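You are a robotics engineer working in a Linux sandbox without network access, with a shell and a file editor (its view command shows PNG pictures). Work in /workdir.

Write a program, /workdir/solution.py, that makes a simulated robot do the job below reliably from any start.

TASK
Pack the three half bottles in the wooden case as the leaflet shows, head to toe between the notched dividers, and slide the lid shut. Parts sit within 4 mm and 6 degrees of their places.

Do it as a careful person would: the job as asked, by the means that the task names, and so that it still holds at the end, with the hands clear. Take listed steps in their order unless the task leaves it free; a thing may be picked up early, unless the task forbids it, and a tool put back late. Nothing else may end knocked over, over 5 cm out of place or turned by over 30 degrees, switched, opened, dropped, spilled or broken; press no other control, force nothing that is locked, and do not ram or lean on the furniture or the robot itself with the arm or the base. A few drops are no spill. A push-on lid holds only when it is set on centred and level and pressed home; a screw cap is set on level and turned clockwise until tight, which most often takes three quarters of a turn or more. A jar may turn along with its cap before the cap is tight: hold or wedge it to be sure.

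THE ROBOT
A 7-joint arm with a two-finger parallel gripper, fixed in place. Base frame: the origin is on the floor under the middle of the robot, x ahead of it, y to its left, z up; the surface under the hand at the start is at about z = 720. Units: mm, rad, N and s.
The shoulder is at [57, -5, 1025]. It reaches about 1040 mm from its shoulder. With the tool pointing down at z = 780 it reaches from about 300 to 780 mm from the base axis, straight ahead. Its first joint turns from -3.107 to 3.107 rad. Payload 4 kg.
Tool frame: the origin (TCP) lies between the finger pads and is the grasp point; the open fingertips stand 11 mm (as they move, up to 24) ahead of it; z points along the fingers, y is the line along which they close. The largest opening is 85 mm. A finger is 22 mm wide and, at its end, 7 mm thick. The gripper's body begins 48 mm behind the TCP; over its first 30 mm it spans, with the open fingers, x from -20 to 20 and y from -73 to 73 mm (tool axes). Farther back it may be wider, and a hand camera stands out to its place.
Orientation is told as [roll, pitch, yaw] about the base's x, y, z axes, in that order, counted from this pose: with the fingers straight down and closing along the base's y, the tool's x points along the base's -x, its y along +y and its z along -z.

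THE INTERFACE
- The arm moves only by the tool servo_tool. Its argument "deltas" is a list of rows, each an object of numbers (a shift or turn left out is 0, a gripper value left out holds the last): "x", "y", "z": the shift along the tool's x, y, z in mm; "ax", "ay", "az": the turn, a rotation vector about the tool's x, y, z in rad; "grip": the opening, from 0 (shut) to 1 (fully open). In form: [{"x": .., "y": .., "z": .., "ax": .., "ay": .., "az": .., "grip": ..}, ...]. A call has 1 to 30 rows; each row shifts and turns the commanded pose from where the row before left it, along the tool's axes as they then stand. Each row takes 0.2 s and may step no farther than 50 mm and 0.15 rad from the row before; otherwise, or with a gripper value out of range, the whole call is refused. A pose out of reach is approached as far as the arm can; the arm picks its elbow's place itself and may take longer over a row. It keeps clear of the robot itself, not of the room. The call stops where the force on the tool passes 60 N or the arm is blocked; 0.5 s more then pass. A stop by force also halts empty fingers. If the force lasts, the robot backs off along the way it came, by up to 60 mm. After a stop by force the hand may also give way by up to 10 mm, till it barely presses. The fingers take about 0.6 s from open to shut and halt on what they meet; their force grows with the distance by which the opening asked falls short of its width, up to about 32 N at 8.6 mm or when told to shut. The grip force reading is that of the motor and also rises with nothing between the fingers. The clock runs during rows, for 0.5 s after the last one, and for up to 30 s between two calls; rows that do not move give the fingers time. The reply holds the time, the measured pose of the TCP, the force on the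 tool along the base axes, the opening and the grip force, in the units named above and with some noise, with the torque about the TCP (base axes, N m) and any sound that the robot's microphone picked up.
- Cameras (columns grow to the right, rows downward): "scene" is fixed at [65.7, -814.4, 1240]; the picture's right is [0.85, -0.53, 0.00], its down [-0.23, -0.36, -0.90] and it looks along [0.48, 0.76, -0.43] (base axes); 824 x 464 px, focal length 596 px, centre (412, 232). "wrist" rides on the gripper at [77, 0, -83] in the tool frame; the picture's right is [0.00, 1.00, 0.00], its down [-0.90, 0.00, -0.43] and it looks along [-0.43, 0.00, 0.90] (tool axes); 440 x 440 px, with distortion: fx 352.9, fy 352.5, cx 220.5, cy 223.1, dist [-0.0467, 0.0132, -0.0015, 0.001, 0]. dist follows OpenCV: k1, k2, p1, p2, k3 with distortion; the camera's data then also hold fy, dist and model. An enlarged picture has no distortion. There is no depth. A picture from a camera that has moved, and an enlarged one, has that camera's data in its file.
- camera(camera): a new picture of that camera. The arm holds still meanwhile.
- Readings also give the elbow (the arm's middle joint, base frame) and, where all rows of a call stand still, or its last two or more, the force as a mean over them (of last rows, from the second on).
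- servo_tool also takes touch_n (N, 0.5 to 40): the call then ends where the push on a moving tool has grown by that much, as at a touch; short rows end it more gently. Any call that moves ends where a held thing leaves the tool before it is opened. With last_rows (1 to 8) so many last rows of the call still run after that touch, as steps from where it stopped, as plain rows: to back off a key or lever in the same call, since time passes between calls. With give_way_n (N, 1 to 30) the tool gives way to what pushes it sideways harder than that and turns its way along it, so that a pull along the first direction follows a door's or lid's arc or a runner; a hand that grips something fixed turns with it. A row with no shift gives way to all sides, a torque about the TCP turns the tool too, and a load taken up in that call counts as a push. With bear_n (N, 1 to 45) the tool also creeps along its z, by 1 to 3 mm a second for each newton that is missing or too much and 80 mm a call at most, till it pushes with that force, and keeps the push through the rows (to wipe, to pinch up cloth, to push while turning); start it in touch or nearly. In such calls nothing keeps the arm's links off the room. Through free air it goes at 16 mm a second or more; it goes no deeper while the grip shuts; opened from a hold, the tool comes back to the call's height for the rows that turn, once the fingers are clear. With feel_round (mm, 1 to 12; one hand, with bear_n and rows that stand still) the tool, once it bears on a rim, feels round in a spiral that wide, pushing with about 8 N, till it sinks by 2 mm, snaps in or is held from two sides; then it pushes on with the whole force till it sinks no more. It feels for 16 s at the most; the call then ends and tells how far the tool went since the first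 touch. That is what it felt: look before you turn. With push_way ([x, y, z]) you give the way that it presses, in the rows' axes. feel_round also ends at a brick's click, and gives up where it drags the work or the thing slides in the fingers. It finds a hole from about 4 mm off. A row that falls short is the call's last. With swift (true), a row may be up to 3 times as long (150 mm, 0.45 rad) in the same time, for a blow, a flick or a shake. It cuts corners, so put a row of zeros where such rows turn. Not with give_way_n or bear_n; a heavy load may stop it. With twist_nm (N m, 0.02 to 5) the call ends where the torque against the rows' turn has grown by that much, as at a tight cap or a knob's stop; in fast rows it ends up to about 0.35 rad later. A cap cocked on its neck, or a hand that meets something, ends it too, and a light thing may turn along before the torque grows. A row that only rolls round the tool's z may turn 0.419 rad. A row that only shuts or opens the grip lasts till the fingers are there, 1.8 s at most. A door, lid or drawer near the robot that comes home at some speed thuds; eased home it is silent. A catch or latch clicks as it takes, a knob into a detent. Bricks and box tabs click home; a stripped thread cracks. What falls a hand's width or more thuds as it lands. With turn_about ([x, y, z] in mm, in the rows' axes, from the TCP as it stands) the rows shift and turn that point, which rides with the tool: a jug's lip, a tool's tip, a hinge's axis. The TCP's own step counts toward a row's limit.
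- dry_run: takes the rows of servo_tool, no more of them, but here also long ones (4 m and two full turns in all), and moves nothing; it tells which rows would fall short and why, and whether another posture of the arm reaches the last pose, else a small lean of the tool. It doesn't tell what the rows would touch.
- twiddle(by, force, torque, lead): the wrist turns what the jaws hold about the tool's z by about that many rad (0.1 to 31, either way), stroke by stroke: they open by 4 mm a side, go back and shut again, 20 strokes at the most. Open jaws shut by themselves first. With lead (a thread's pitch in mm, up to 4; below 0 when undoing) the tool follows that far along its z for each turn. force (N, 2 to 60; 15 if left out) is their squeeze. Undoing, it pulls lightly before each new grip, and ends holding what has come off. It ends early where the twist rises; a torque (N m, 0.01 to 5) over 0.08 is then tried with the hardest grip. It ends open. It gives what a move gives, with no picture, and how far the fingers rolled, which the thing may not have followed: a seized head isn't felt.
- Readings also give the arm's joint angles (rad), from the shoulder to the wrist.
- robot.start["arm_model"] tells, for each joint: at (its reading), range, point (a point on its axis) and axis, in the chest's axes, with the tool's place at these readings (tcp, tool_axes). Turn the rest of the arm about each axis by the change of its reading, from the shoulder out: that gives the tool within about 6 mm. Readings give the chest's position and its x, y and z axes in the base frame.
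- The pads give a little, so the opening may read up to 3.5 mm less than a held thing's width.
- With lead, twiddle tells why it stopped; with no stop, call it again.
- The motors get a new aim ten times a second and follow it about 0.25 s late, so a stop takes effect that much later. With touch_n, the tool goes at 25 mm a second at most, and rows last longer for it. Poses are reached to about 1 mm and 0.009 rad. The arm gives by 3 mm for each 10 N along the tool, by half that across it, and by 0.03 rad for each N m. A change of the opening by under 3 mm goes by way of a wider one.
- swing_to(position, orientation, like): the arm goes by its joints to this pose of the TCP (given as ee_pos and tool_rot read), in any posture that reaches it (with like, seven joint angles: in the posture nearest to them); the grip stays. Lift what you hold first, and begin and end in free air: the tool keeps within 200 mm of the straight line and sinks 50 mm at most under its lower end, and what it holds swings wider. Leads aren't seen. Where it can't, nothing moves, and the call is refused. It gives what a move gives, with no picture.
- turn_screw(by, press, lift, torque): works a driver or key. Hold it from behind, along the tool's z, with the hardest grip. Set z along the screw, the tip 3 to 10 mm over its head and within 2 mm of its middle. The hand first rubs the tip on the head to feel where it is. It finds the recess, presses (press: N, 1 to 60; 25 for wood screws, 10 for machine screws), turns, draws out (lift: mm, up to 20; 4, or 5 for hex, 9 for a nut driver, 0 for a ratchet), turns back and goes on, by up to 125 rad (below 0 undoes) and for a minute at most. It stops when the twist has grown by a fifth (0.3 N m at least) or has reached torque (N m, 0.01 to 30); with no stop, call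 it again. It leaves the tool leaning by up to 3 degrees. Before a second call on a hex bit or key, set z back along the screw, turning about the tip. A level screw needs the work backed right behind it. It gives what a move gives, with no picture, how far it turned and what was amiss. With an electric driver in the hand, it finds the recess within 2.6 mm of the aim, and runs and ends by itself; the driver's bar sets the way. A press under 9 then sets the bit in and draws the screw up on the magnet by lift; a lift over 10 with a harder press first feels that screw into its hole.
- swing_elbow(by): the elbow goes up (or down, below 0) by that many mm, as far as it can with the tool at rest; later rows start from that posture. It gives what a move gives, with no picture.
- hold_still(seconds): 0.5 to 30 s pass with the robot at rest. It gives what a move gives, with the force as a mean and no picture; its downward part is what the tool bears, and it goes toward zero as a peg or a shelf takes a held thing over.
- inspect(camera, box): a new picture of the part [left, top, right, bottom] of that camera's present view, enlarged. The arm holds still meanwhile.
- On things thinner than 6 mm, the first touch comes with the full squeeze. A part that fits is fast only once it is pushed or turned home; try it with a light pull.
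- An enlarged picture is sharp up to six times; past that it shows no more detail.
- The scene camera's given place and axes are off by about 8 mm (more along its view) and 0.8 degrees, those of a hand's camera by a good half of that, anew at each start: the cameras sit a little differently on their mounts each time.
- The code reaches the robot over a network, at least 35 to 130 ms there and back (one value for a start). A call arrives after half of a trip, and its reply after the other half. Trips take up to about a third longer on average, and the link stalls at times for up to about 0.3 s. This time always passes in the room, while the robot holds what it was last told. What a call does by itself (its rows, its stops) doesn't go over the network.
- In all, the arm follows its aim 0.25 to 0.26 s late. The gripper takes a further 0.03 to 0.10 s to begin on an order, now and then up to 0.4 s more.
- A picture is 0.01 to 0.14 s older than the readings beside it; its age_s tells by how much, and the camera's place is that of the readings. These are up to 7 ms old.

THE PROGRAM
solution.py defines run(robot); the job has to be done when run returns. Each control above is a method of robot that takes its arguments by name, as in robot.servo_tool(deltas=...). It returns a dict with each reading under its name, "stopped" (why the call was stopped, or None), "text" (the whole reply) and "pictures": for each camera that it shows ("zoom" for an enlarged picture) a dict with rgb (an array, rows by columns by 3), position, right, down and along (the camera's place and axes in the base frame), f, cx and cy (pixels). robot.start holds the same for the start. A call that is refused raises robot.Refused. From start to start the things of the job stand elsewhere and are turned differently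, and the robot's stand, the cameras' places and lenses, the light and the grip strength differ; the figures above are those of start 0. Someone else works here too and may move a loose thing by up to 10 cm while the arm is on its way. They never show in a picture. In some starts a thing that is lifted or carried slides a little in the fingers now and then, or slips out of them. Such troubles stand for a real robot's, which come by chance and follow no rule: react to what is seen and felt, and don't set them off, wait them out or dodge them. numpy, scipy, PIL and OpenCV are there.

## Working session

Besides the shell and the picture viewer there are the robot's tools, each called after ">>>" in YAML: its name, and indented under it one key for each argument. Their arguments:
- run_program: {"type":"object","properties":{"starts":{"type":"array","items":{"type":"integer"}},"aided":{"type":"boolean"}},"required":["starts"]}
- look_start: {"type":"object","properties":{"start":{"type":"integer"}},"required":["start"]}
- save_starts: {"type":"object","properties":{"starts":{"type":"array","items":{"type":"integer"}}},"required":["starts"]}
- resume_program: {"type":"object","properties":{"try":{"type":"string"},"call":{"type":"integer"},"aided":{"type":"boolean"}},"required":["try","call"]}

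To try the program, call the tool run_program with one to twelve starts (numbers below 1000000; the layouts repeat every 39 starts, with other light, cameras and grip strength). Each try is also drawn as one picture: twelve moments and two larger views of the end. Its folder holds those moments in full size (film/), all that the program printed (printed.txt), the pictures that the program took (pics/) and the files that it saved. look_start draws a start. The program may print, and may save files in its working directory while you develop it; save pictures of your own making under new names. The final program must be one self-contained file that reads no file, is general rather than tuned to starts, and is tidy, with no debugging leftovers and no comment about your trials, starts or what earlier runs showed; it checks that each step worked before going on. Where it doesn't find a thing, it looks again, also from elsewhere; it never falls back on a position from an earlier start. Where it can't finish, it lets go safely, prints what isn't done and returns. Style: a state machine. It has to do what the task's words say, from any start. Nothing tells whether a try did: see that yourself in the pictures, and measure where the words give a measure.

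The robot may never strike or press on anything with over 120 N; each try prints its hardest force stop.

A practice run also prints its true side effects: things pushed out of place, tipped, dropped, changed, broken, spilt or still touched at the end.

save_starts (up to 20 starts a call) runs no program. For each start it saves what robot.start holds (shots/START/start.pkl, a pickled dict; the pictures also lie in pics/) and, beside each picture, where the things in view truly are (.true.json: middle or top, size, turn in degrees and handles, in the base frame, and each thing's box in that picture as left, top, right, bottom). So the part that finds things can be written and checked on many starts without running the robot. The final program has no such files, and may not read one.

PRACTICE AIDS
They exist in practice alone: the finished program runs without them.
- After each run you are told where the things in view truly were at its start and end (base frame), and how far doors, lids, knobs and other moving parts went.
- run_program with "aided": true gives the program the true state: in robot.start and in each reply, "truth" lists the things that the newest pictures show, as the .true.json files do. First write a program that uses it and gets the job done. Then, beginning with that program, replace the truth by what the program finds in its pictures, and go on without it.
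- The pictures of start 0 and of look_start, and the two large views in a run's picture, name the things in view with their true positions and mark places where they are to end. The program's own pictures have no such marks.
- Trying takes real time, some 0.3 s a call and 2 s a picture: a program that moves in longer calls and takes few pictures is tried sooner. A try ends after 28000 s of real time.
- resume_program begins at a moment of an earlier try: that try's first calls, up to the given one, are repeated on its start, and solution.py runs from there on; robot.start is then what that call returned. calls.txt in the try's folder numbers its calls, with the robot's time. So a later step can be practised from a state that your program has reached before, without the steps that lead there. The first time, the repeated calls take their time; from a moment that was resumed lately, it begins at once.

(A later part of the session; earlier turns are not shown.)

```bash
cd /workdir && cat src/c_vision.py
```

```text
# ---------------------------------------------------------------- pictures

class Shot:
    """A picture of the wrist camera, with the camera's place as the robot tells it."""

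    def __init__(self, picture):
        self.rgb = picture["rgb"].astype(np.float32)
        self.told = pose(picture["position"])
        axes = np.c_[picture["right"], picture["down"], picture["along"]]
        self.told[:3, :3] = Rotation.from_matrix(axes).as_matrix()
        self.tool = self.told @ inverse(CAMERA_ON_TOOL)
        self.focal = np.array([picture["f"], picture.get("fy", picture["f"])])
        self.centre = np.array([picture["cx"], picture["cy"]]) - 0.5
        self.dist = picture.get("dist", np.zeros(5))
        self.layers = {}

    def project(self, local):
        """The pixels of points given in the camera's frame."""
        depth = np.maximum(local[..., 2], 1.0)
        x, y = np.clip(local[..., 0] / depth, -2, 2), np.clip(local[..., 1] / depth, -2, 2)
        k1, k2, p1, p2, k3 = self.dist
        r2 = x * x + y * y
        gain = 1 + r2 * (k1 + r2 * (k2 + r2 * k3))
        u = x * gain + 2 * p1 * x * y + p2 * (r2 + 2 * x * x)
        v = y * gain + p1 * (r2 + 2 * y * y) + 2 * p2 * x * y
        return np.stack([u, v], -1) * self.focal + self.centre

    def inside(self, pixels, margin=3):
        height, width = self.rgb.shape[:2]
        u, v = pixels[..., 0], pixels[..., 1]
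        return (u > margin) & (v > margin) & (u < width - 1 - margin) & (v < height - 1 - margin)

    def layer(self, name):
        """The picture as one value for each pixel that is high on a kind of surface, or as colour."""
        if name not in self.layers:
            root = 16 * np.sqrt(cv2.GaussianBlur(self.rgb, (0, 0), 0.6) + 4)
            red, green, blue = root[..., 0], root[..., 1], root[..., 2]
            if name == "pale":
                image = (0.6 * red + 0.7 * green - 0.3 * blue)[..., None]
            elif name == "dark":
                image = np.dstack([1.8 * red - 0.9 * green - 0.7 * blue, 0.4 * (red + green + blue)])
            else:
                image = np.dstack([(red + green + blue) / 3, red - green, 0.5 * (red + green) - blue])
            self.layers[name] = image
        return self.layers[name]


def sample(image, pixels):
    """An image's channels at pixels of any shape."""
    where = [pixels[..., 1], pixels[..., 0]]
    return np.stack([ndimage.map_coordinates(image[..., k], where, order=1, mode="nearest")
                     for k in range(image.shape[2])], -1)


def behind_boxes(eye, points, boxes):
    """Which points the boxes (pairs of corners) hide from the eye."""
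    hidden = np.zeros(points.shape[:-1], bool)
    ray = points - eye
    ray = np.where(np.abs(ray) < 1e-6, 1e-6, ray)
    end = 1 - 1.0 / np.linalg.norm(ray, axis=-1)
    for low, high in boxes:
        first, second = (np.asarray(low) - eye) / ray, (np.asarray(high) - eye) / ray
        enter, leave = np.minimum(first, second).max(-1), np.maximum(first, second).min(-1)
        hidden |= (enter < leave) & (enter < end) & (leave > 0)
    return hidden


def finger_boxes(opening):
    """Boxes in the tool's frame that enclose the fingers and their links."""
    half, tip = opening / 2, tip_reach(opening)
    boxes = []
    for low, high in (((-13, half - 2, tip - 40), (13, half + 14, tip + 2)),
                      ((-21, half - 3, -90), (21, half + 35, tip - 36))):
        boxes += [(low, high), ((low[0], -high[1], low[2]), (high[0], -low[1], high[2]))]
    return boxes


# ---------------------------------------------------------------- what the parts look like

def edge(start, end, inward, spacing=5.0):
    """Points along a straight edge: rows of place, direction and the way onto its lit face."""
    start, end = np.array(start, float), np.array(end, float)
    count = max(1, round(norm(end - start) / spacing))
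    places = start + np.outer((np.arange(count) + 0.5) / count, end - start)
    direction = (end - start) / norm(end - start)
    return np.c_[places, np.tile(direction, (count, 1)), np.tile(inward, (count, 1))]


def shrunk(low, high, by=0.3):
    return np.array(low, float) + by, np.array(high, float) - by


class Solid:
    """Boxes (pairs of corners) that the hand has to keep out of."""

    def __init__(self, solids):
        self.solids = solids

    def distances(self, points):
        """How far each of the points keeps from them."""
        return np.min([np.linalg.norm(points - np.clip(points, low, high), axis=1) for low, high in self.solids], axis=0)

    def distance(self, points):
        return self.distances(points).min()


class Shape(Solid):
    """A part's sharp edges, and the boxes by which it hides things."""

    layer = "pale"
    symmetry = 1
    posture = np.eye(4)
    plane = lowest = 0.0

    def __init__(self, edges, boxes, solids=None):
        super().__init__(solids or boxes)
        self.points, self.boxes = np.vstack(edges), boxes

    def edges(self, eye):
        return self.points[~behind_boxes(eye, self.points[:, :3], self.boxes)]

    def outline(self):
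        """The edges by which the part is searched for: those that lie in one level plane in its posture."""
        return self.points[np.abs(self.points[:, 2] - self.plane) < 1.0]


class CaseShape(Shape):
    plane = CASE_RIM

    def __init__(self):
        a, b, top, low = CASE_HALF_X, CASE_HALF_Y, CASE_RIM, GROOVE_LOW
        inner_a, inner_b = a - WALL, b - WALL
        edges = [edge((-a, -b, top), (-a, b, top), X),
                 edge((-inner_a, 3 - inner_b, top), (-inner_a, inner_b - 3, top), -X),
                 edge((a, 3 - inner_b, low), (a, inner_b - 3, low), -X),
                 edge((inner_a, 3 - inner_b, low), (inner_a, inner_b - 3, low), X)]
        boxes = [shrunk((-a, -b, 0), (-inner_a, b, top)), shrunk((inner_a, -b, 0), (a, b, low))]
        solids = [*boxes, ((-a, -b, 0), (a, b, CASE_FLOOR)), ((-a, -b, 0), (a, -inner_b, top)),
                  ((-a, inner_b, 0), (a, b, top))]
        for s in (-1, 1):
            edges.append(edge((2 - a, s * b, top), (a - 2, s * b, top), -s * Y))
            edges.append(edge((a, s * (SLOT_BACK + 1), top), (a, s * (b - 1), top), -X, 2.0))
            for start, end in ((3 - inner_a, -SLOT_X - 8), (8 - SLOT_X, SLOT_X - 8), (SLOT_X + 8, inner_a)):
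                edges.append(edge((start, s * inner_b, top), (end, s * inner_b, top), s * Y))
            for slot in (-SLOT_X, SLOT_X):
                edges.append(edge((slot - 3, s * SLOT_BACK, top), (slot + 3, s * SLOT_BACK, top), s * Y, 2.0))
            boxes.append(shrunk((-a, min(s * b, s * SLOT_BACK), 0), (a, max(s * b, s * SLOT_BACK), top)))
        super().__init__(edges, boxes, solids)


def arc(centre, radius, first, second, angles, inward):
    """Points on a circle in the plane of two directions, as rows like those of an edge."""
    cos, sin = np.cos(angles)[:, None], np.sin(angles)[:, None]
    return np.c_[centre + radius * (cos * first + sin * second), cos * second - sin * first,
                 np.tile(inward, (len(angles), 1))]


class DividerShape(Shape):
    """A standing divider: dark ones have two wide notches, pale ones have one."""

    symmetry = 2
    plane = lowest = DIVIDER_HALF_HEIGHT

    def __init__(self, layer, notches_up):
        self.layer, self.notches_up = layer, notches_up
        outer, middle = (BODY_NOTCH, NECK_NOTCH) if layer == "dark" else (NECK_NOTCH, BODY_NOTCH)
        self.notches = [(-NOTCH_PITCH, outer), (0.0, middle), (NOTCH_PITCH, outer)]
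        self.land = (middle + NOTCH_PITCH - outer) / 2
        end, half, top = DIVIDER_HALF_LENGTH - 0.3, DIVIDER_HALF_THICK, DIVIDER_HALF_HEIGHT
        stops = [-end, *(x + s * r for x, r in self.notches for s in (-1, 1) if notches_up), end]
        edges = []
        for start, stop in zip(stops[::2], stops[1::2]):
            edges += [edge((start + 2, s * half, top), (stop - 2, s * half, top), -s * Y, 4.0) for s in (-1, 1)]
            edges += [edge((x, -2.5, top), (x, 2.5, top), s * X, 1.0) for x, s in ((start, 1), (stop, -1))]
        if notches_up:
            edges += [arc(np.array([x, s * half, top]), r, -Z, X, np.linspace(-0.9, 0.9, round(r / 2.5)), -s * Y)
                      for x, r in self.notches for s in (-1, 1)]
        super().__init__(edges, [shrunk((-end, -half, -top), (end, half, -11.5 if notches_up else top))],
                         [((-end, -half, -top), (end, half, top))])


class FallenDividerShape(Shape):
    """A divider in any pose: the outlines of both its faces. It is searched for tipped over by an angle."""

    layer = "colour"

    def __init__(self, standing, tipped):
        self.posture = turned(X, tipped)
        self.plane = DIVIDER_HALF_THICK * math.sin(tipped)
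        self.lowest = self.plane + DIVIDER_HALF_HEIGHT * abs(math.cos(tipped))
        end, half, top = DIVIDER_HALF_LENGTH - 0.5, DIVIDER_HALF_THICK, DIVIDER_HALF_HEIGHT
        up = Z if standing.notches_up else -Z
        stops = [-end, *(x + s * r for x, r in standing.notches for s in (-1, 1)), end]
        edges = []
        for face in (half * Y, -half * Y):
            edges.append(edge(face - top * up - (end - 4) * X, face - top * up + (end - 4) * X, up, 8.0))
            edges += [edge(face + s * end * X - 15 * up, face + s * end * X + 15 * up, -s * X) for s in (-1, 1)]
            edges += [edge(face + top * up + (start + 2) * X, face + top * up + (stop - 2) * X, -up)
                      for start, stop in zip(stops[::2], stops[1::2])]
            for x, radius in standing.notches:
                centre = face + top * up + x * X
                edges.append(arc(centre, radius, -up, X, np.linspace(-1.35, 1.35, round(radius / 2)), up))
                edges[-1][:, 6:] = (edges[-1][:, :3] - centre) / radius
        super().__init__(edges, standing.boxes, standing.solids)

    def edges(self, eye):
        toward = eye - self.points[:, :3]
        toward /= np.linalg.norm(toward, axis=1, keepdims=True)
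        on_face = toward[:, 1] * np.sign(self.points[:, 1]) > 0.2
        on_rim = (toward * self.points[:, 6:]).sum(1) < -0.35
        return self.points[on_face | on_rim]

    def outline(self):
        rows = self.points[self.points[:, 1] > 0]
        return (rows.reshape(-1, 3) @ self.posture[:3, :3].T).reshape(-1, 9)


class LidShape(Shape):
    plane = LID_THICK

    def __init__(self):
        a, b, top = LID_HALF_X, LID_HALF_Y, LID_THICK
        inner, half = a - BATTEN_WIDTH, BATTEN_HALF_LENGTH
        edges = [edge((-a, 6 - b, top), (-a, b - 6, top), X),
                 edge((a, 2 - half, BATTEN_TOP), (a, half - 2, BATTEN_TOP), -X),
                 edge((inner, 2 - half, BATTEN_TOP), (inner, half - 2, BATTEN_TOP), X)]
        for s in (-1, 1):
            edges.append(edge((10 - a, s * b, top), (inner - 5, s * b, top), -s * Y))
            edges.append(edge((inner + 2, s * half, BATTEN_TOP), (a - 2, s * half, BATTEN_TOP), -s * Y, 3.0))
        super().__init__(edges, [shrunk((-a, -b, 0), (a, b, top)), shrunk((inner, -half, 0), (a, half, BATTEN_TOP))])

    def outline(self):
        rows = self.points[self.points[:, 6] <= 0]
        return np.vstack([rows, self.points[self.points[:, 0] == -LID_HALF_X]])


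class BottleShape(Shape):
    """A lying bottle: its silhouette, and the rims of its label and its capsule."""

    layer = "colour"
    PROFILE = np.array([(-113, 30), (26, 30), (33, 28.8), (40, 26.2), (46, 22.5), (52, 18), (57, 15.3),
                        (64, 14.3), (117, 14.6)])
    LABEL, CAPSULE = (-70.8, 9.0), (65.0, 119.5)
    lowest = BOTTLE_RADIUS

    def __init__(self):
        super().__init__([self.outline()], [((-120, -25, -25), (35, 25, 25)), ((35, -13, -13), (120, 13, 13))],
                         [((-120, -30, -30), (35, 30, 30)), ((35, -15, -15), (120, 15, 15))])

    def distance(self, points):
        points = points[np.argsort(np.hypot(points[:, 1], points[:, 2]) + np.maximum(np.abs(points[:, 0]) - 120, 0))[:200]]
        x, radial = points[:, :1], np.hypot(points[:, 1:2], points[:, 2:])
        stations = np.linspace(-BOTTLE_HALF_LENGTH, BOTTLE_HALF_LENGTH, 81)
        return np.hypot(x - stations, np.maximum(radial - np.interp(stations, *self.PROFILE.T), 0)).min()

    def edges(self, eye):
        distance = math.hypot(eye[1], eye[2])
        toward = np.array([0, eye[1], eye[2]]) / distance
        across = np.cross(X, toward)
        x = np.r_[np.arange(-112, 28, 5.0), np.arange(30, 64, 5.0), np.arange(68, 117, 2.5)]
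        radius = np.interp(x, *self.PROFILE.T)
        slope = (np.interp(x + 2, *self.PROFILE.T) - np.interp(x - 2, *self.PROFILE.T)) / 4
        cos = np.clip((radius + slope * (eye[0] - x)) / distance, -0.9, 0.9)[:, None]
        rows = []
        for s in (-1, 1):
            outward = cos * toward + s * np.sqrt(1 - cos ** 2) * across
            rows.append(np.c_[x[:, None] * X + radius[:, None] * outward, X + slope[:, None] * outward, -outward])
        for x, radius, count in [*((x, BOTTLE_RADIUS, 16) for x in self.LABEL), (self.CAPSULE[0], 14.4, 10)]:
            rows.append(arc(x * X, radius, toward, across, np.linspace(-0.9, 0.9, count), X))
        tip_side = toward if eye[0] < BOTTLE_HALF_LENGTH else -toward
        rows.append(arc(self.CAPSULE[1] * X, 13.7, tip_side, across, np.linspace(-0.8, 0.8, 8), X))
        return np.vstack(rows)

    def outline(self):
        return self.edges(np.array([0, 0, 1e4]))


# ---------------------------------------------------------------- finding and fitting

LEVEL = (0, 1, 5)
UPRIGHT = (0, 1, 2, 5)
FREE = (0, 1, 2, 3, 4, 5)


class Fit:
    """A part's pose, how many of its edge points are in view, and the share of them that bears the pose out.

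    The weakest share counts only the edges that hold the pose in its least supported direction.
    """

    def __init__(self, place, seen, share=0.0, weakest=0.0):
        self.pose, self.seen, self.share, self.weakest = place, seen, share, weakest

    @property
    def merit(self):
        return math.sqrt(self.seen) * (0.7 * self.share + 0.3 * self.weakest - 0.5)


class Vision:
    """Finds the parts in wrist pictures, and learns how the camera really sits on the hand."""

    def __init__(self):
        self.mount = np.eye(4)

    def camera(self, shot):
        return shot.told @ self.mount

    def pixels(self, shot, points):
        return shot.project(carried(inverse(self.camera(shot)), points))

    def in_view(self, shot, points, others=()):
        """Which points are in the picture and hidden neither by the fingers nor by other parts."""
        eye = self.camera(shot)[:3, 3]
        clear = shot.inside(self.pixels(shot, points))
        for boxes, place in [(finger_boxes(shot.opening), shot.tool), *others]:
            back = inverse(place)
            clear &= ~behind_boxes(carried(back, eye), carried(back, points), boxes)
        return clear

    def match_edges(self, shot, shape, place, reach, others=()):
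        """For each edge point in view: the nearest fitting edge in the picture, within reach (mm)."""
        eye = carried(inverse(place), self.camera(shot)[:3, 3])
        rows = shape.edges(eye)
        rows = rows[self.in_view(shot, carried(place, rows[:, :3]), others)]
        if not len(rows):
            return rows[:, :3], np.zeros((0, 2)), np.zeros((0, 2)), np.zeros(0), np.zeros(0)
        at, ahead, within = (self.pixels(shot, carried(place, rows[:, :3] + offset))
                             for offset in (0, 0.5 * rows[:, 3:6], 0.5 * rows[:, 6:9]))
        along = (ahead - at) / np.maximum(np.linalg.norm(ahead - at, axis=1, keepdims=True), 1e-9)
        normal = along[:, ::-1] * (1, -1)
        normal *= np.where(((within - at) * normal).sum(1) < 0, -1, 1)[:, None]
        scale = shot.focal[0] / np.linalg.norm(rows[:, :3] - eye, axis=1)
        radius = np.maximum(reach * scale, 2.0)
        steps = np.arange(-math.ceil(radius.max()) - 2, math.ceil(radius.max()) + 2.1, 0.5)
        grid = (at[:, None, None] + steps[None, :, None, None] * normal[:, None, None]
                + np.array([-1.2, 0, 1.2])[None, None, :, None] * along[:, None, None])
        profile = sample(shot.layer(shape.layer), grid).mean(2)
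        slope = 2 * ndimage.gaussian_filter1d(profile, 1.4, axis=1, order=1, mode="nearest")
        rise = np.linalg.norm(slope if shape.layer == "colour" else np.maximum(slope, 0), axis=2)
        peak = (rise >= np.roll(rise, 1, 1)) & (rise > np.roll(rise, -1, 1)) & (np.abs(steps) <= radius[:, None])
        merit = np.where(peak, np.minimum(rise, 12) * np.exp(-(steps / radius[:, None]) ** 2), 0)
        best = np.clip(merit.argmax(1), 1, len(steps) - 2)
        each = np.arange(len(rows))
        before, strength, after = (rise[each, best + k] for k in (-1, 0, 1))
        offset = steps[best] + 0.25 * (before - after) / np.minimum(before - 2 * strength + after, -1e-6)
        found = (merit.max(1) > 0) & (strength > 1.5)
        weight = np.where(found, np.clip(strength / 6, 0, 1), 0)
        return rows[:, :3], at + np.where(found, offset, 0)[:, None] * normal, normal, weight, scale

    def fit(self, shots, shape, place, freedom=LEVEL, reaches=(6, 3, 1.5, 1), others=(), calibrate=False):
        """Move a part's pose, and if asked the camera's mount, until its edges lie on the pictures'.

        The freedom names shifts along and turns about level axes that head the way the part does.
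        """
        freedom = list(freedom)
        size = np.array([1, 1, 1, 0.005, 0.005, 0.005])
        misses = weights = np.zeros(0)
        for reach in reaches:
            matches = [self.match_edges(shot, shape, place, reach, others) for shot in shots]
            weights = np.concatenate([match[3] for match in matches])
            if np.count_nonzero(weights) < 12:
                return Fit(place, len(weights))
            scales = np.concatenate([match[4] for match in matches])

            def changed(step):
                move = np.zeros(6)
                move[freedom] = step[:len(freedom)]
                move *= size
                remount = step[len(freedom):-1] * size if calibrate else np.zeros(6)
                level = pose(place[:3, 3], yaw_of(place) * Z)
                return (level @ pose(move[:3], move[3:]) @ inverse(level) @ place,
                        self.mount @ pose(remount[:3], remount[3:]))

            def miss(step):
                moved, mount = changed(step)
                return step[-1] + np.concatenate([
                    ((shot.project(carried(inverse(shot.told @ mount) @ moved, points)) - found) * normal).sum(1)
                    for shot, (points, found, normal, _, _) in zip(shots, matches)])

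            step = np.zeros(len(freedom) + 6 * calibrate + 1)
            start = miss(step)
            slopes = np.stack([(miss(1e-3 * unit) - start) / 1e-3 for unit in np.eye(len(step))], 1)
            damping = np.diag(np.r_[np.full(len(step) - 1, 0.01), 20.0])
            for tolerance in np.geomspace(1.0, 0.25, 8):
                misses = start + slopes @ step
                trust = weights / (1 + (misses / np.maximum(tolerance * reach * scales, 0.4)) ** 2) ** 2
                step = -np.linalg.solve(slopes.T @ (trust[:, None] * slopes) + damping, slopes.T @ (trust * start))
            misses = miss(step)
            place, self.mount = changed(step)
        good = (weights > 0) & (np.abs(misses) < np.maximum(0.7 * scales, 0.9))
        holds = slopes[:, [k for k, axis in enumerate(freedom) if axis < 2]] ** 2
        return Fit(place, len(good), good.mean(), min(good @ holds / (holds.sum(0) + 1), default=1.0))

    def edge_field(self, shots, layer, points):
        """Over level grids of points: how strongly, and which way, edges run there in all the pictures."""
        field, cover = np.zeros(points.shape[:-1], np.complex64), np.zeros(points.shape[:-1], np.float32)
        for shot, (level, grid) in itertools.product(shots, enumerate(points)):
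            flat = sample(shot.layer(layer), self.pixels(shot, grid))
            slope = (ndimage.gaussian_filter(flat, (0.8, 0.8, 0), order=(0, 1, 0))
                     + 1j * ndimage.gaussian_filter(flat, (0.8, 0.8, 0), order=(1, 0, 0)))
            slope, noise = ((slope ** 2).sum(2), 12) if layer == "colour" else (slope[..., 0], 4)
            weight = ndimage.binary_erosion(self.in_view(shot, grid), iterations=2)
            field[level] += weight * slope / (np.abs(slope) + noise)
            cover[level] += weight
        return ndimage.gaussian_filter(field / np.maximum(cover, 1 if len(points) == 1 else 2), (0, 0.6, 0.6))

    def search(self, shots, shape, height, count, around=None, spread=math.pi):
        """Poses at which the pictures look most like the shape, best first.

        They are level and at the height; or they lie around a given pose, from that height up, tilted and
        turned against that pose by no more than a spread.
        """
        yaws = np.arange(0, 2 * math.pi / shape.symmetry, 0.048 if around is None else 0.06)
        if around is None:
            eyes = np.array([self.camera(shot)[:2, 3] for shot in shots])
            low, high, cell, levels, tilts = eyes.min(0) - 420, eyes.max(0) + 420, (2.5, 2.5, 8), 1, [0.0]
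        else:
            low, high, cell, levels = around[:2, 3] - 250, around[:2, 3] + 250, (3.2, 3.2, 8), 20
            yaws = yaws[np.abs(wrapped(2 * (yaws - yaw_of(around)))) <= 2 * spread]
            tilts = [tilt for tilt in np.arange(-5, 6) * 0.14 if abs(tilt) <= spread]
        size = [levels, *(fft.next_fast_len(int(n)) for n in (high - low)[::-1] / cell[0])]
        points = np.stack(np.indices(size)[::-1], -1) * cell + np.r_[low, height + shape.plane]
        spectrum = fft.fftn(self.edge_field(shots, shape.layer, points))
        outline = shape.outline()
        places = outline[:, :3] - shape.plane * Z
        normals = 1j * (outline[:, 3] + 1j * outline[:, 4])
        normals *= np.sign(normals.real * outline[:, 6] + normals.imag * outline[:, 7]) / np.abs(normals)
        peaks = []
        for yaw, tilt in itertools.product(yaws, tilts):
            turn = turned(Z, yaw) @ turned(Y, tilt)
            template = np.zeros(size, np.complex64)
            cells = np.round(carried(turn, places) / cell).astype(int)[:, ::-1] % size
            np.add.at(template, tuple(cells.T), (normals * np.exp(1j * yaw)) ** (2 if shape.layer == "colour" else 1))
            score = fft.ifftn(spectrum * np.conj(fft.fftn(template))).real / len(places)
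            lowest = int(110 * abs(math.sin(tilt)) / cell[2])
            best = np.ascontiguousarray(score[lowest:].max(0))
            tops = (best >= cv2.dilate(best, np.ones((9, 9), np.uint8))) & (best > max(0.1, 0.5 * best.max()))
            for row, column in np.argwhere(tops):
                middle = points[lowest + score[lowest:, row, column].argmax(), row, column] - shape.plane * turn[:3, 2]
                peaks.append((best[row, column], middle, yaw, turn))
        chosen = []
        for _, middle, yaw, turn in sorted(peaks, key=lambda peak: -peak[0]):
            if all(norm((middle - other[:3, 3]) * (1, 1, 0.5)) > 12
                   or abs(wrapped(shape.symmetry * (yaw - yaw_of(other)))) > 0.4 for other in chosen):
                chosen.append(shifted(turn, middle))
                if len(chosen) == count:
                    break
        return [place @ shape.posture for place in chosen]

    def colour(self, shots, place, points):
        """The median colour at points of a part; None where too few of them are in view."""
        points = carried(place, points)
        colours = np.vstack([sample(shot.rgb, self.pixels(shot, points[self.in_view(shot, points)])) for shot in shots])
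        return np.median(colours, axis=0) + 1 if len(colours) >= 8 else None
```

```bash
cd /workdir && cat src/d_parts.py
```

```text
# ---------------------------------------------------------------- the parts, and how to hold them

class Grasp:
    """The tool's pose in a part's frame as it holds the part, and as it comes to grip it if that differs."""

    def __init__(self, tool, width, gap, cost, approach=None):
        self.tool, self.approach = tool, tool if approach is None else approach
        self.width, self.opening, self.release, self.cost = width, width + gap, width + 5, cost


class Part:
    """A thing to pack, with its seat in the case's frame.

    Its pose is where it was last seen and its home where it first lay, on its stand; both may be None.
    """

    view = (300.0, 0.4)
    least_share = 0.7
    droop = 30.0  # how far it may hang down after a slide in the fingers
    core, core_radius = np.outer(np.linspace(-100, 100, 21), X), 0.0  # nothing else can come nearer to these points

    def __init__(self, name, shape, seat, stand=None):
        self.name, self.shape, self.seat, self.stand = name, shape, seat, stand
        self.fallen_shapes = [shape]
        self.pose = self.home = None
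        self.packed = False
        self.moves = self.setbacks = 0
        self.misses = []  # the tool's poses at which it could not be gripped

    def has_colour(self, vision, shots, place):
        """Whether what has this part's shape at a pose has its colour too."""
        return True

    def straightened(self, place):
        """Of the poses that look alike, the one that the part is described by."""
        return place

    def lift_from(self, place):
        """How far the part has to rise from a pose to pass over the case."""
        corners = [corner for box in self.shape.solids for corner in itertools.product(*zip(*box))]
        return max(30.0, TABLE_Z + CASE_RIM + self.droop - carried(place, corners)[:, 2].min())


class Divider(Part):
    rest_height = TABLE_Z + 25.0
    weight = 0.5
    view = (300.0, 0.0)
    THICK = 2 * DIVIDER_HALF_THICK
    END_LAND = DIVIDER_HALF_LENGTH - 12.0

    def __init__(self, wood, lower):
        height = CASE_FLOOR + DIVIDER_HALF_HEIGHT * (1 if lower else 3)
        stand = Solid([((-50, -20, -25), (50, 20, -19)), ((-50, -20, -25), (-34, 20, -10)), ((34, -20, -25), (50, 20, -10))])
        super().__init__(f"{'lower' if lower else 'upper'} {wood} divider", DividerShape(wood, lower),
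                         pose((-SLOT_X if wood == "dark" else SLOT_X, 0, height), math.pi / 2 * Z), stand)
        self.fallen_shapes = [*(FallenDividerShape(self.shape, k * math.pi / 4) for k in (2, 1, 3)), self.shape]
        self.wood, self.lower = wood, lower
        self.nudge = np.zeros(3)  # how the slots pushed it aside when it did not go in
        self.lands = [s * x for x in (self.shape.land, self.END_LAND) for s in (-1, 1)]

    def has_colour(self, vision, shots, place):
        colour = vision.colour(shots, place, [(x + dx, 0, z) for x in self.lands for dx in (-6, 0, 6) for z in (8, 17)])
        return colour is not None and (colour[1] < 0.66 * colour[0]) == (self.wood == "dark")

    def pinch(self, spin, along, depth, pitch, twist=0.0):
        """By the faces, from the top edge. With a twist, the fingers tip a lying divider up as they shut."""
        tips = (along, 0, DIVIDER_HALF_HEIGHT - depth - 8 * abs(math.sin(pitch)) * bool(twist) - 10 * abs(twist))
        tool = turned(Z, spin) @ backed(tool_pose(tips, math.pi, -pitch * Y), tip_reach(self.THICK))
        hinge = pose(-DIVIDER_HALF_HEIGHT * Z)
        return Grasp(tool, self.THICK, max(16, 8 + 4 * DIVIDER_HALF_HEIGHT * abs(math.sin(twist))),
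                     abs(pitch) + abs(twist) + abs(along) / 150, hinge @ turned(X, twist) @ inverse(hinge) @ tool)

    def slotting_grasps(self):
        """Beside the middle notch, pitched so that the camera sees the divider's end."""
        along = self.shape.land if self.lower else 42.0
        return [self.pinch(spin, along, 13, pitch) for spin in (0, math.pi) for pitch in (0.25, 0.35)]

    def pinches(self, place):
        """All grasps by the faces that suit the way the divider stands or lies."""
        tipped = math.atan2(place[2, 1], place[2, 2])
        twists = [-math.copysign(twist, tipped) for twist in (0, 0.3, 0.5, 0.7) if twist < abs(tipped) + 0.1]
        return [self.pinch(spin, along, 15, pitch, twist) for spin, along, pitch, twist in
                itertools.product((0, math.pi), self.lands, np.arange(-2, 3) * 0.3, twists)]

    def spans(self, place):
        """The grasps by the edges of a lying or leaning divider: on its lands, or with a finger in a wide notch.

        With a twist the hand stands more upright than square to the divider, and holds it by two corners.
        """
        back = -DIVIDER_HALF_HEIGHT if self.lower else DIVIDER_HALF_HEIGHT
        strips = [(x, 2 * DIVIDER_HALF_HEIGHT, 0.55, abs(x) / 150) for x in self.lands]
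        strips += [(x, 9.5, 1.1, 1.5) for x, radius in self.shape.notches if radius == BODY_NOTCH]
        face_up = turned(X, -math.copysign(math.pi / 2, place[2, 1]))
        slope = math.atan2(*(place @ face_up)[2, 1:3])
        grasps = []
        for (along, width, most, cost), heading, pitch, depth in itertools.product(strips, (0, math.pi), (0, -0.3, 0.3), (8, 2.5)):
            for twist in {np.clip(round(-slope * share, 1), -most, most) for share in (0, 0.5, 1, 1.3)}:
                tips = (11 * abs(math.sin(pitch)) - depth - (width - 8) / 2 * abs(math.sin(twist))) * Z
                tool = (pose((along, 0, back - math.copysign(width / 2, back))) @ face_up @ turned(X, twist)
                        @ tool_pose(tips, heading, pitch * Y))
                grasps += [Grasp(backed(tool, tip_reach(width)), width, gap, cost + 2 * abs(pitch) + 2 * abs(twist) - depth / 10
                                 - gap / 8) for gap in (12, 7)]
        return grasps

    def face(self, height):
        """Points of its wood along a line at a height."""
        top = DIVIDER_HALF_HEIGHT if self.lower else -DIVIDER_HALF_HEIGHT
        return [(x, 0, height) for x in range(-124, 125, 4)
                if all(math.hypot(x - middle, height - top) > radius for middle, radius in self.shape.notches)]


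class Bottle(Part):
    """Its pose leaves out its roll, which is the turn of its label from the top."""

    rest_height = TABLE_Z + 43.0
    weight = 6.5
    least_share = 0.55
    core, core_radius = np.outer(np.linspace(-95, 15, 12), X), BOTTLE_RADIUS - 6
    BALANCE, GRIP_DEPTH, WALL_LEAN = -20.0, 10.0, 0.38
    ANGLE_STEP = 0.02

    def __init__(self, wine, side):
        stand = Solid([((-96, -43, -43), (96, 43, -37)), ((-92, -43, -43), (-78, 43, -10)), ((78, -43, -43), (92, 43, -10))])
        super().__init__(f"{wine} bottle", BottleShape(),
                         pose((0, side * NOTCH_PITCH, 43.5), (0 if side else math.pi) * Z), stand)
        self.wine, self.side = wine, side
        self.roll, self.label = 0.0, None

    def has_colour(self, vision, shots, place):
        capsule = np.vstack([arc(x * X, NECK_RADIUS, Z, Y, np.linspace(-0.7, 0.7, 5), X)[:, :3]
                             for x in np.linspace(72, 114, 8)])
        colour = vision.colour(shots, place, capsule)
        if colour is None:
            return False
        red, green, blue = colour
        if green < 0.45 * red and blue < 0.45 * red:
            return self.wine == "red"
        return self.wine == "white" if blue < 0.45 * green else self.wine == "rose" and blue > max(0.75 * red, 70)

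    def straightened(self, place):
        return pose(place[:3, 3], yaw_of(place) * Z) @ turned(Y, -math.asin(place[2, 0]))

    def unrolled_print(self, vision, shot):
        """The print on the bottle's upper side, unrolled: rows go round the bottle."""
        x, angle = np.meshgrid(np.arange(-65, 4, 0.7), np.arange(-52, 53) * self.ANGLE_STEP)
        surface = np.dstack([x, -BOTTLE_RADIUS * np.sin(angle), BOTTLE_RADIUS * np.cos(angle)])
        grey = sample(shot.rgb, vision.pixels(shot, carried(self.pose, surface)))[..., 1]
        grey /= np.percentile(grey, 80, axis=1, keepdims=True) + 20
        return ndimage.gaussian_filter(grey, 1.0) - ndimage.gaussian_filter(grey, (12, 1.0))

    def read_roll(self, vision, shots):
        """Measure the roll against the label as it first lay, on top; a label out of sight is underneath."""
        prints = [self.unrolled_print(vision, shot) for shot in shots]
        if self.label is None:
            self.label = prints[0]
        rows, matches = len(self.label), []
        for seen, shift in itertools.product(prints, range(-65, 66)):
            now, then = seen[max(0, shift):rows + min(0, shift)], self.label[max(0, -shift):rows + min(0, -shift), 4:-4]
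            matches.append((cv2.matchTemplate(now, then, cv2.TM_CCOEFF_NORMED).max() * math.sqrt(len(now) / rows), shift))
        likeness, shift = max(matches)
        _p('    roll', self.name, 'was %.2f' % self.roll, 'seen %.2f (%.2f)' % (shift * self.ANGLE_STEP, likeness))  #DBG
        if likeness > 0.3:
            self.roll = shift * self.ANGLE_STEP
        elif abs(self.roll) < 1.0:
            self.roll = math.pi

    def grasp(self, style, lean):
        """About the bottle's point of balance; a style is a heading, a pitch and an offset along the bottle."""
        heading, pitch, offset = style
        tool = pose((self.BALANCE + offset, 0, 0), lean * X) @ tool_pose((0, 0, 0), heading, pitch * Y)
        return Grasp(backed(tool, tip_reach(2 * BOTTLE_RADIUS) - self.GRIP_DEPTH), 2 * BOTTLE_RADIUS, 9,
                     1.5 * abs(pitch) + abs(offset) / 25 + 0.2 * abs(lean))

    @staticmethod
    def styles():
        return itertools.product((0, math.pi), np.arange(-3, 4) * 0.1, (0, -34, 25))


class Lid(Part):
    rest_height = TABLE_Z + 26.0
    weight = 2.0
    droop = 75.0
    view = (370.0, 0.4)
    HOME_DEPTH = 2 * CASE_HALF_X - WALL

    def __init__(self):
        super().__init__("lid", LidShape(), self.in_grooves(self.HOME_DEPTH))

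    @staticmethod
    def in_grooves(depth, height=0.0):
        """The lid's pose in the case's frame with its nose so far inside the mouth and so high over the grooves' floor."""
        return pose((CASE_HALF_X + LID_HALF_X - depth, 0, GROOVE_LOW + height))

    @staticmethod
    def grasps():
        """By the batten, leaning along it; a lean that brings the camera near the batten is the last choice."""
        for heading, lean in itertools.product((-math.pi / 2, math.pi / 2), np.arange(-20, 21) * 0.05):
            tips = (LID_HALF_X - BATTEN_WIDTH / 2, 0, LID_THICK + 1.5 + 11 * abs(math.sin(lean)))
            tool = backed(tool_pose(tips, heading, lean * X), tip_reach(BATTEN_WIDTH))
            yield Grasp(tool, BATTEN_WIDTH, 20, 2 * abs(lean) + 1.5 * (tool[2, 0] < -0.45))
```

```bash
cd /workdir && cat src/e_scene.py
```

```text
# ---------------------------------------------------------------- what is on the table

class Scene:
    """What is known of the things on the table, and how pictures bring it up to date."""

    def __init__(self):
        self.vision = Vision()
        self.case_shape, self.case = CaseShape(), None
        # The leaflet's order; the middle bottle goes in last, as the hand needs its room for the outer ones.
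        self.bottles = [Bottle("rose", 1), Bottle("red", -1), Bottle("white", 0)]
        self.parts = [Divider("dark", True), Divider("pale", True), *self.bottles,
                      Divider("dark", False), Divider("pale", False), Lid()]

    def seat(self, part):
        return self.case @ part.seat

    def others(self, part):
        """The shapes and poses of everything known but a part, or but the case for None."""
        things = [(other.shape, other.pose) for other in self.parts if other is not part and other.pose is not None]
        return things if part is None else [(self.case_shape, self.case), *things]

    def stands(self):
        return [(part.stand, part.home) for part in self.parts if part.stand and part.home is not None]

    def cradles(self):
        return [bottle.home for bottle in self.bottles if bottle.home is not None]

    def free_cradles(self, bottle, shunned):
        """The places on the rack that no other bottle lies in or across, and that are not next to a shunned one."""
        others = [other for other in self.bottles if other is not bottle and other.pose is not None]
        axis = np.outer(np.linspace(-110, 110, 12), X)
        return [cradle for cradle in self.cradles() if apart(cradle, shunned.pose)[0] > (10 if shunned is bottle else 100)
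                and all(other.shape.distance(carried(inverse(other.pose) @ cradle, axis)) > 33 for other in others)]

    def is_cradled(self, bottle):
        return any(distance < 20 and angle < 0.06 for distance, angle in (apart(bottle.pose, cradle) for cradle in self.cradles()))

    def is_seated(self, part):
        offset = inverse(self.seat(part)) @ part.pose
        along = abs(offset[0, 0]) if isinstance(part, Divider) else offset[0, 0]
        return norm(offset[:3, 3] * (1, 1, 0.6)) < 2.8 and along > math.cos(0.05) and offset[2, 2] > 0.95

    def lid_depth(self, place):
        """How far the nose of the lid at a pose is in the grooves, or None."""
        offset = inverse(self.case) @ place
        x, y, z = carried(offset, -LID_HALF_X * X)
        engaged = -CASE_HALF_X < x < CASE_HALF_X - 6 and abs(y) < 7 and abs(z - GROOVE_LOW) < 7
        return CASE_HALF_X - x if engaged and norm(turn_of(offset)) < 0.1 else None

    def fit(self, shots, part, place, freedom, reaches):
        """Fit a part, or the case for None, minding what the other things hide."""
        shape = self.case_shape if part is None else part.fallen_shapes[0] if freedom == FREE else part.shape
        fit = self.vision.fit(shots, shape, place, freedom, reaches,
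                              [(other.boxes, where) for other, where in self.others(part)])
        _p('    fit', part.name if part else 'case', _sh(fit.pose), 'share %.2f/%d wk %.2f' % (fit.share, fit.seen, fit.weakest), 'd', _d(place, fit.pose))  #DBG
        return fit

    def set_case(self, place):
        self.case = place
        for part in self.parts:
            if part.packed:
                part.pose = self.seat(part)

    def spot_case(self, shots):
        """Where something like the case stands, as yet with any of its sides as the mouth; or None."""
        fits = [self.fit(shots, None, place, UPRIGHT, (10, 6, 3, 2, 1))
                for place in self.vision.search(shots, self.case_shape, TABLE_Z, 4)]
        return max((fit for fit in fits if fit.seen > 150), key=lambda fit: fit.share, default=None)

    def calibrate(self, shots, place):
        """Learn the camera's mount and the case's pose from pictures all round it; tells whether they agree."""
        trials = []
        for quarter in range(4):
            vision = Vision()
            trials.append((vision.fit(shots, self.case_shape, place @ turned(Z, quarter * math.pi / 2), UPRIGHT,
                                      (24, 18, 12, 8, 5, 3, 2, 1.5, 1, 1), calibrate=True), vision))
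            _p('    calibrated', _sh(trials[-1][0].pose), trials[-1][0].share, vision.mount[:3, 3].round(2), turn_of(vision.mount).round(4))  #DBG
        fit, vision = max(trials, key=lambda trial: trial[0].merit)
        if fit.share > 0.8:
            self.vision = vision
            self.set_case(fit.pose)
        return fit.share > 0.8

    def track_case(self, shots, freedom=LEVEL):
        """Measure the case near where it was; tells whether it is there."""
        fit = self.fit(shots, None, self.case, freedom, (8, 4, 2, 1))
        if fit.share > 0.6 and fit.weakest > 0.4:
            self.set_case(fit.pose)
        return fit.share > 0.6 and fit.weakest > 0.4

    def retrace_case(self, shots):
        """Search for the case after it was moved; tells whether it was found."""
        found = self.spot_case(shots)
        if found is None:
            return False
        trials = [self.fit(shots, None, shifted(found.pose, (self.case - found.pose)[2, 3] * Z)
                           @ turned(Z, quarter * math.pi / 2), LEVEL, (8, 4, 2, 1)) for quarter in range(4)]
        fit = max(trials, key=lambda trial: trial.merit)
        if fit.share > 0.7:
            self.set_case(fit.pose)
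        return fit.share > 0.7

    def polished(self, shots, part, fit):
        """The best fit that is reached in small hops, since close parallel edges can hold a fit beside the truth."""
        hops = [pose(s * shift, s * turn) for shift, turn in ((4 * Y, 0 * X), (4 * Z, 0 * X), (0 * X, 0.25 * X)) for s in (-1, 1)]
        for _ in range(4):
            best = max((self.fit(shots, part, fit.pose @ hop, FREE, (3, 2, 1)) for hop in hops), key=lambda fit: fit.merit)
            if best.merit < fit.merit + 0.2:
                break
            fit = best
        return fit

    def is_possible(self, part, place):
        """Whether a part can be at a pose: it is not one of its kind, nor inside the table, a stand, the case or the lid."""
        core, lid = carried(place, part.core), self.parts[-1]
        solids = [(self.case_shape, self.case)] + [(lid.shape, lid.pose)] * (isinstance(part, Divider) and lid.pose is not None)
        twins = [other.pose for other in self.parts if other is not part and type(other) is type(part)
                 and other.pose is not None]
        in_stand = sum(shape.distances(carried(inverse(where), core)) == 0 for shape, where in self.stands())
        return (core[:, 2].min() > TABLE_Z + part.core_radius - 2 and np.mean(in_stand) < 0.4
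                and all(apart(place, twin)[0] > 12 for twin in twins)
                and all(shape.distance(carried(inverse(where), core)) > part.core_radius for shape, where in solids))

    def identify(self, shots, part, places, freedom=LEVEL):
        """The best fit of a part that starts from any of the places; or None."""
        fits = [self.fit(shots, part, place, freedom, (8, 5, 3, 2, 1)) for place in places]
        if freedom != LEVEL:
            fits += [self.fit(shots, part, place, freedom, (3, 2, 1)) for place in places]
        if freedom == FREE:
            fits = [self.polished(shots, part, fit) for fit in sorted(fits, key=lambda fit: -fit.merit)[:4]] + fits
        for fit in sorted(fits, key=lambda fit: -fit.merit):
            fit.pose = part.straightened(fit.pose)
            if (fit.share >= part.least_share and fit.weakest > 0.3 and fit.seen > 40
                    and self.is_possible(part, fit.pose) and part.has_colour(self.vision, shots, fit.pose)):
                return fit
        return None

    def spot_level(self, shots, part):
        """Search for a part that lies as it does on its stand."""
        return self.identify(shots, part, self.vision.search(shots, part.shape, part.rest_height, 6))

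    def spot_fallen(self, shots, part, around=None, spread=math.pi):
        """Search for a part that lies on the table, or around a pose for one that may lie in any way."""
        count = 32 // len(part.fallen_shapes)
        return self.identify(shots, part, [place for shape in part.fallen_shapes for place in self.vision.search(
            shots, shape, TABLE_Z + shape.lowest, count, around, spread)], FREE)

    def spot_near(self, shots, part, around):
        """Search for a part where it was, then in line with a pose nearby, then turned in any way."""
        fits = []
        for attempt in (lambda: self.identify(shots, part, [part.pose], FREE),
                        lambda: self.spot_fallen(shots, part, around, 0.4), lambda: self.spot_fallen(shots, part, around)):
            fits += filter(None, [attempt()])
            if any(fit.share > part.least_share + 0.1 for fit in fits):
                break
        return max(fits, key=lambda fit: fit.merit, default=None)

    def set_part(self, shots, part, place):
        """Take a measured pose, made exact where the part rests on its stand or in the grooves."""
        level = pose((*place[:2, 3], part.rest_height), yaw_of(place) * Z)
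        depth = self.lid_depth(place) if isinstance(part, Lid) else None
        distance, angle = apart(place, level)
        if depth is not None:
            place = self.case @ part.in_grooves(depth)
        elif 0 < distance < 3 and angle < 0.04:
            place = self.fit(shots, part, level, LEVEL, (3, 2, 1)).pose
        part.pose = place
        if isinstance(part, Bottle):
            part.read_roll(self.vision, shots)
```

```bash
cd /workdir && cat src/f_plan.py
```

```text
# ---------------------------------------------------------------- planning

class State(enum.Enum):
    SURVEY = enum.auto()
    CHOOSE = enum.auto()
    FIND = enum.auto()
    SEARCH = enum.auto()
    PLAN = enum.auto()
    PICK = enum.auto()
    CARRY = enum.auto()
    SLOT_DIVIDER = enum.auto()
    ROLL_BOTTLE = enum.auto()
    SEAT_BOTTLE = enum.auto()
    SLIDE_LID = enum.auto()
    SET_ASIDE = enum.auto()
    CHECK = enum.auto()
    PRESS_HOME = enum.auto()
    RECOVER = enum.auto()
    PUT_BACK = enum.auto()
    FINISH = enum.auto()
    DONE = enum.auto()


class Way:
    """How to move a part: a grasp, the tool's poses where it grips and where it lets go, and the state that ends it."""

    def __init__(self, cost, grasp, start, put, state, run_up=110 * Z):
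        self.cost, self.grasp, self.put, self.state, self.run_up = cost + grasp.cost, grasp, put, state, run_up
        self.pick, self.grip = start @ grasp.approach, start @ grasp.tool

    @property
    def goal(self):
        return self.put @ inverse(self.grasp.tool)


class Planner:
    """Finds ways for one part that the arm can go and on which the hand touches nothing."""

    def __init__(self, kinematics, scene, part, tight=False):
        self.kinematics, self.scene, self.part = kinematics, scene, part
        self.least_room, self.least_margin = (0.3, -0.04) if tight else (1.5, 0.0)
        self.obstacles = scene.others(part) + scene.stands()
        self.known = {}

    def effort(self, tool, run_up=110 * Z, lifts=True):
        """A cost that grows as the arm nears its limits at a pose or on the way to it."""
        key = (tool.tobytes(), run_up.tobytes(), lifts)
            least = min(self.kinematics.margin(place, lifts * self.part.weight) for place in (tool, shifted(tool, run_up)))
            self.known[key] = 2 * max(0, 0.3 - least) if least > self.least_margin else math.inf

    def room(self, tool, opening):
        """How far the hand keeps from the table and from the other things as it comes to a pose or rises from it."""
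        key = (tool.tobytes(), opening)
            stops = [backed(tool, back) for back in (0, 6, 14, 25, 45)]
            stops += [shifted(stop, up * Z) for stop in (stops[0], stops[-1]) for up in (20, 45)]
            hand = np.vstack([carried(stop, hand_points(opening)) for stop in stops])
            wrist = np.vstack([carried(stop, WRIST_AXIS) for stop in stops])
            self.known[key] = min(self.clearance(hand), self.clearance(wrist) - WRIST_RADIUS)

    def clearance(self, points):
        points = points[points[:, 2] < max(TABLE_Z + 180, points[:, 2].min() + 1)]
        return min(points[:, 2].min() - TABLE_Z + 1,
                   *(shape.distance(carried(inverse(place), points)) for shape, place in self.obstacles))

    def cheapest(self, ways, lifts=True):
        """The best of the ways, or None; the arm's effort, little room and earlier misses add to their costs."""
        ways, best = list(ways), None
        for way in ways:
            way.cost += self.effort(way.pick, lifts=lifts) + self.effort(way.put, way.run_up, lifts)
            way.cost += 1.5 * sum(np.abs((way.pick - miss)[:3] / (0.15, 0.15, 0.15, 8)).max() < 1 for miss in self.part.misses)
        for way in sorted(ways, key=lambda way: way.cost):
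            if way.cost >= (best.cost if best else math.inf):
                break
            room = self.room(way.pick, way.grasp.opening)
            if room > self.least_room:
                room = min(room, self.room(way.put, way.grasp.release), self.room(way.grip, way.grasp.width) + 1)
            way.cost += 0.2 * max(0, 4 - room)
            if room > self.least_room and (best is None or way.cost < best.cost):
                best = way
        return best

    # ------------------------------------------------------------ dividers

    def into_slots(self):
        """Near the floor the hand is too wide for the end wall, so a lower divider slides the last bit by itself."""
        start, seat = self.part.pose, self.scene.seat(self.part)
        return self.cheapest(Way(height / 5, grasp, start, seat @ pose(height * Z, spin * Z) @ grasp.tool, State.SLOT_DIVIDER)
                             for grasp in self.part.slotting_grasps() for spin in (0, math.pi) for height in range(0, 16, 2))

    def onto_end_wall(self, start, grasps):
        """Stand it on the case's closed end, where it can be gripped anew."""
        stand = self.scene.case @ pose((WALL / 2 + 1 - CASE_HALF_X, 0, CASE_RIM + DIVIDER_HALF_HEIGHT))
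        return self.cheapest(Way(0, grasp, start, stand @ turned(Z, spin) @ grasp.tool, State.SET_ASIDE)
                             for grasp in grasps for spin in (-math.pi / 2, math.pi / 2))

    def across_corner(self):
        """Lay a lying divider across a corner of the case, where a finger can get under it; both its edges must be borne."""
        part, ways = self.part, []
        lying, spans = turned(X, math.copysign(math.pi / 2, part.pose[2, 1])), part.spans(part.pose)
        for side, inset, spin in itertools.product((-1, 1), (38, 50, 68), (0, math.pi)):
            middle = (WALL / 2 + inset - CASE_HALF_X, side * (CASE_HALF_Y - WALL / 2 - inset), CASE_RIM + DIVIDER_HALF_THICK)
            rest = pose(middle, (side * math.pi / 4 + spin) * Z) @ lying
            if any(self.scene.case_shape.distance(carried(rest, part.face(height))) > 4.1 for height in (-13, 13)):
                continue
            goal = self.scene.case @ rest
            onward = self.onto_end_wall(goal, part.pinches(goal))
            if onward:
                ways += [Way(onward.cost, grasp, part.pose, goal @ grasp.tool, State.SET_ASIDE) for grasp in spans]
        return self.cheapest(ways)

    # ------------------------------------------------------------ bottles

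    def into_notches(self, start, roll, errors):
        """Next to a wall the hand leans toward the middle of the case. The label ends off the top by one of the errors."""
        bottle, seat, ways = self.part, self.scene.seat(self.part), []
        for style, extra in itertools.product(bottle.styles(), (0, -0.06, 0.06, -0.12, 0.12)):
            lean = bottle.WALL_LEAN * bottle.side + extra
            put = seat @ bottle.grasp(style, lean).tool
            if self.effort(put) < math.inf:
                ways += [Way(3 * abs(extra) + abs(error) / max(errors), bottle.grasp(style, roll + lean - error), start, put,
                             State.SEAT_BOTTLE) for error in errors if abs(wrapped(roll + lean - error)) < 1.05]
        return self.cheapest(ways)

    def label_up(self):
        return self.into_notches(self.part.pose, self.part.roll, (0, -0.04, 0.04))

    def label_anyhow(self, start):
        return self.into_notches(start, self.part.roll, np.arange(-15, 16) * 0.2)

    def label_error(self, way):
        """The roll that the bottle lacks to end with its label on top when it goes a way to its seat."""
        return -wrapped(self.part.roll + turn_of(inverse(self.scene.seat(self.part)) @ way.goal)[0])

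    def rolled(self, goal, error, least, cost, state):
        """Ways to a goal on which the bottle rolls by as much of an error as the hand has room for."""
        bottle = self.part
        turns = {np.clip(error, -most, most) for most in (1.2, 1.0, 0.8, 0.6, 0.45, 0.3, 0.2, least)}
        for style, lean in itertools.product(bottle.styles(), np.arange(-10, 11) * 0.1):
            grasp = bottle.grasp(style, lean)
            if self.effort(bottle.pose @ grasp.tool, lifts=False) < math.inf:
                yield from (Way(cost + 3 * abs(error - turn), grasp, bottle.pose, goal @ turned(X, turn) @ grasp.tool, state)
                            for turn in turns if abs(lean + turn) < 1.05)

    def in_place(self, error):
        """Roll it where it lies, in a cradle or in its notches."""
        return self.cheapest(self.rolled(self.part.pose, error, 0.1, 0, State.ROLL_BOTTLE), lifts=False)

    def into_cradle(self, cradles):
        """Lay it in one of the cradles from which it can go on to its seat."""
        ways = []
        for cradle in cradles:
            onward = self.label_anyhow(cradle)
            if onward:
                ways += self.rolled(cradle, self.label_error(onward), 0, onward.cost, State.SET_ASIDE)
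        return self.cheapest(ways)

    # ------------------------------------------------------------ the lid

    def into_grooves(self):
        seat = self.scene.seat(self.part)
        return self.cheapest(Way(0, grasp, self.part.pose, seat @ grasp.tool, State.SLIDE_LID, 275 * seat[:3, 0] + 40 * Z)
                             for grasp in self.part.grasps())
```

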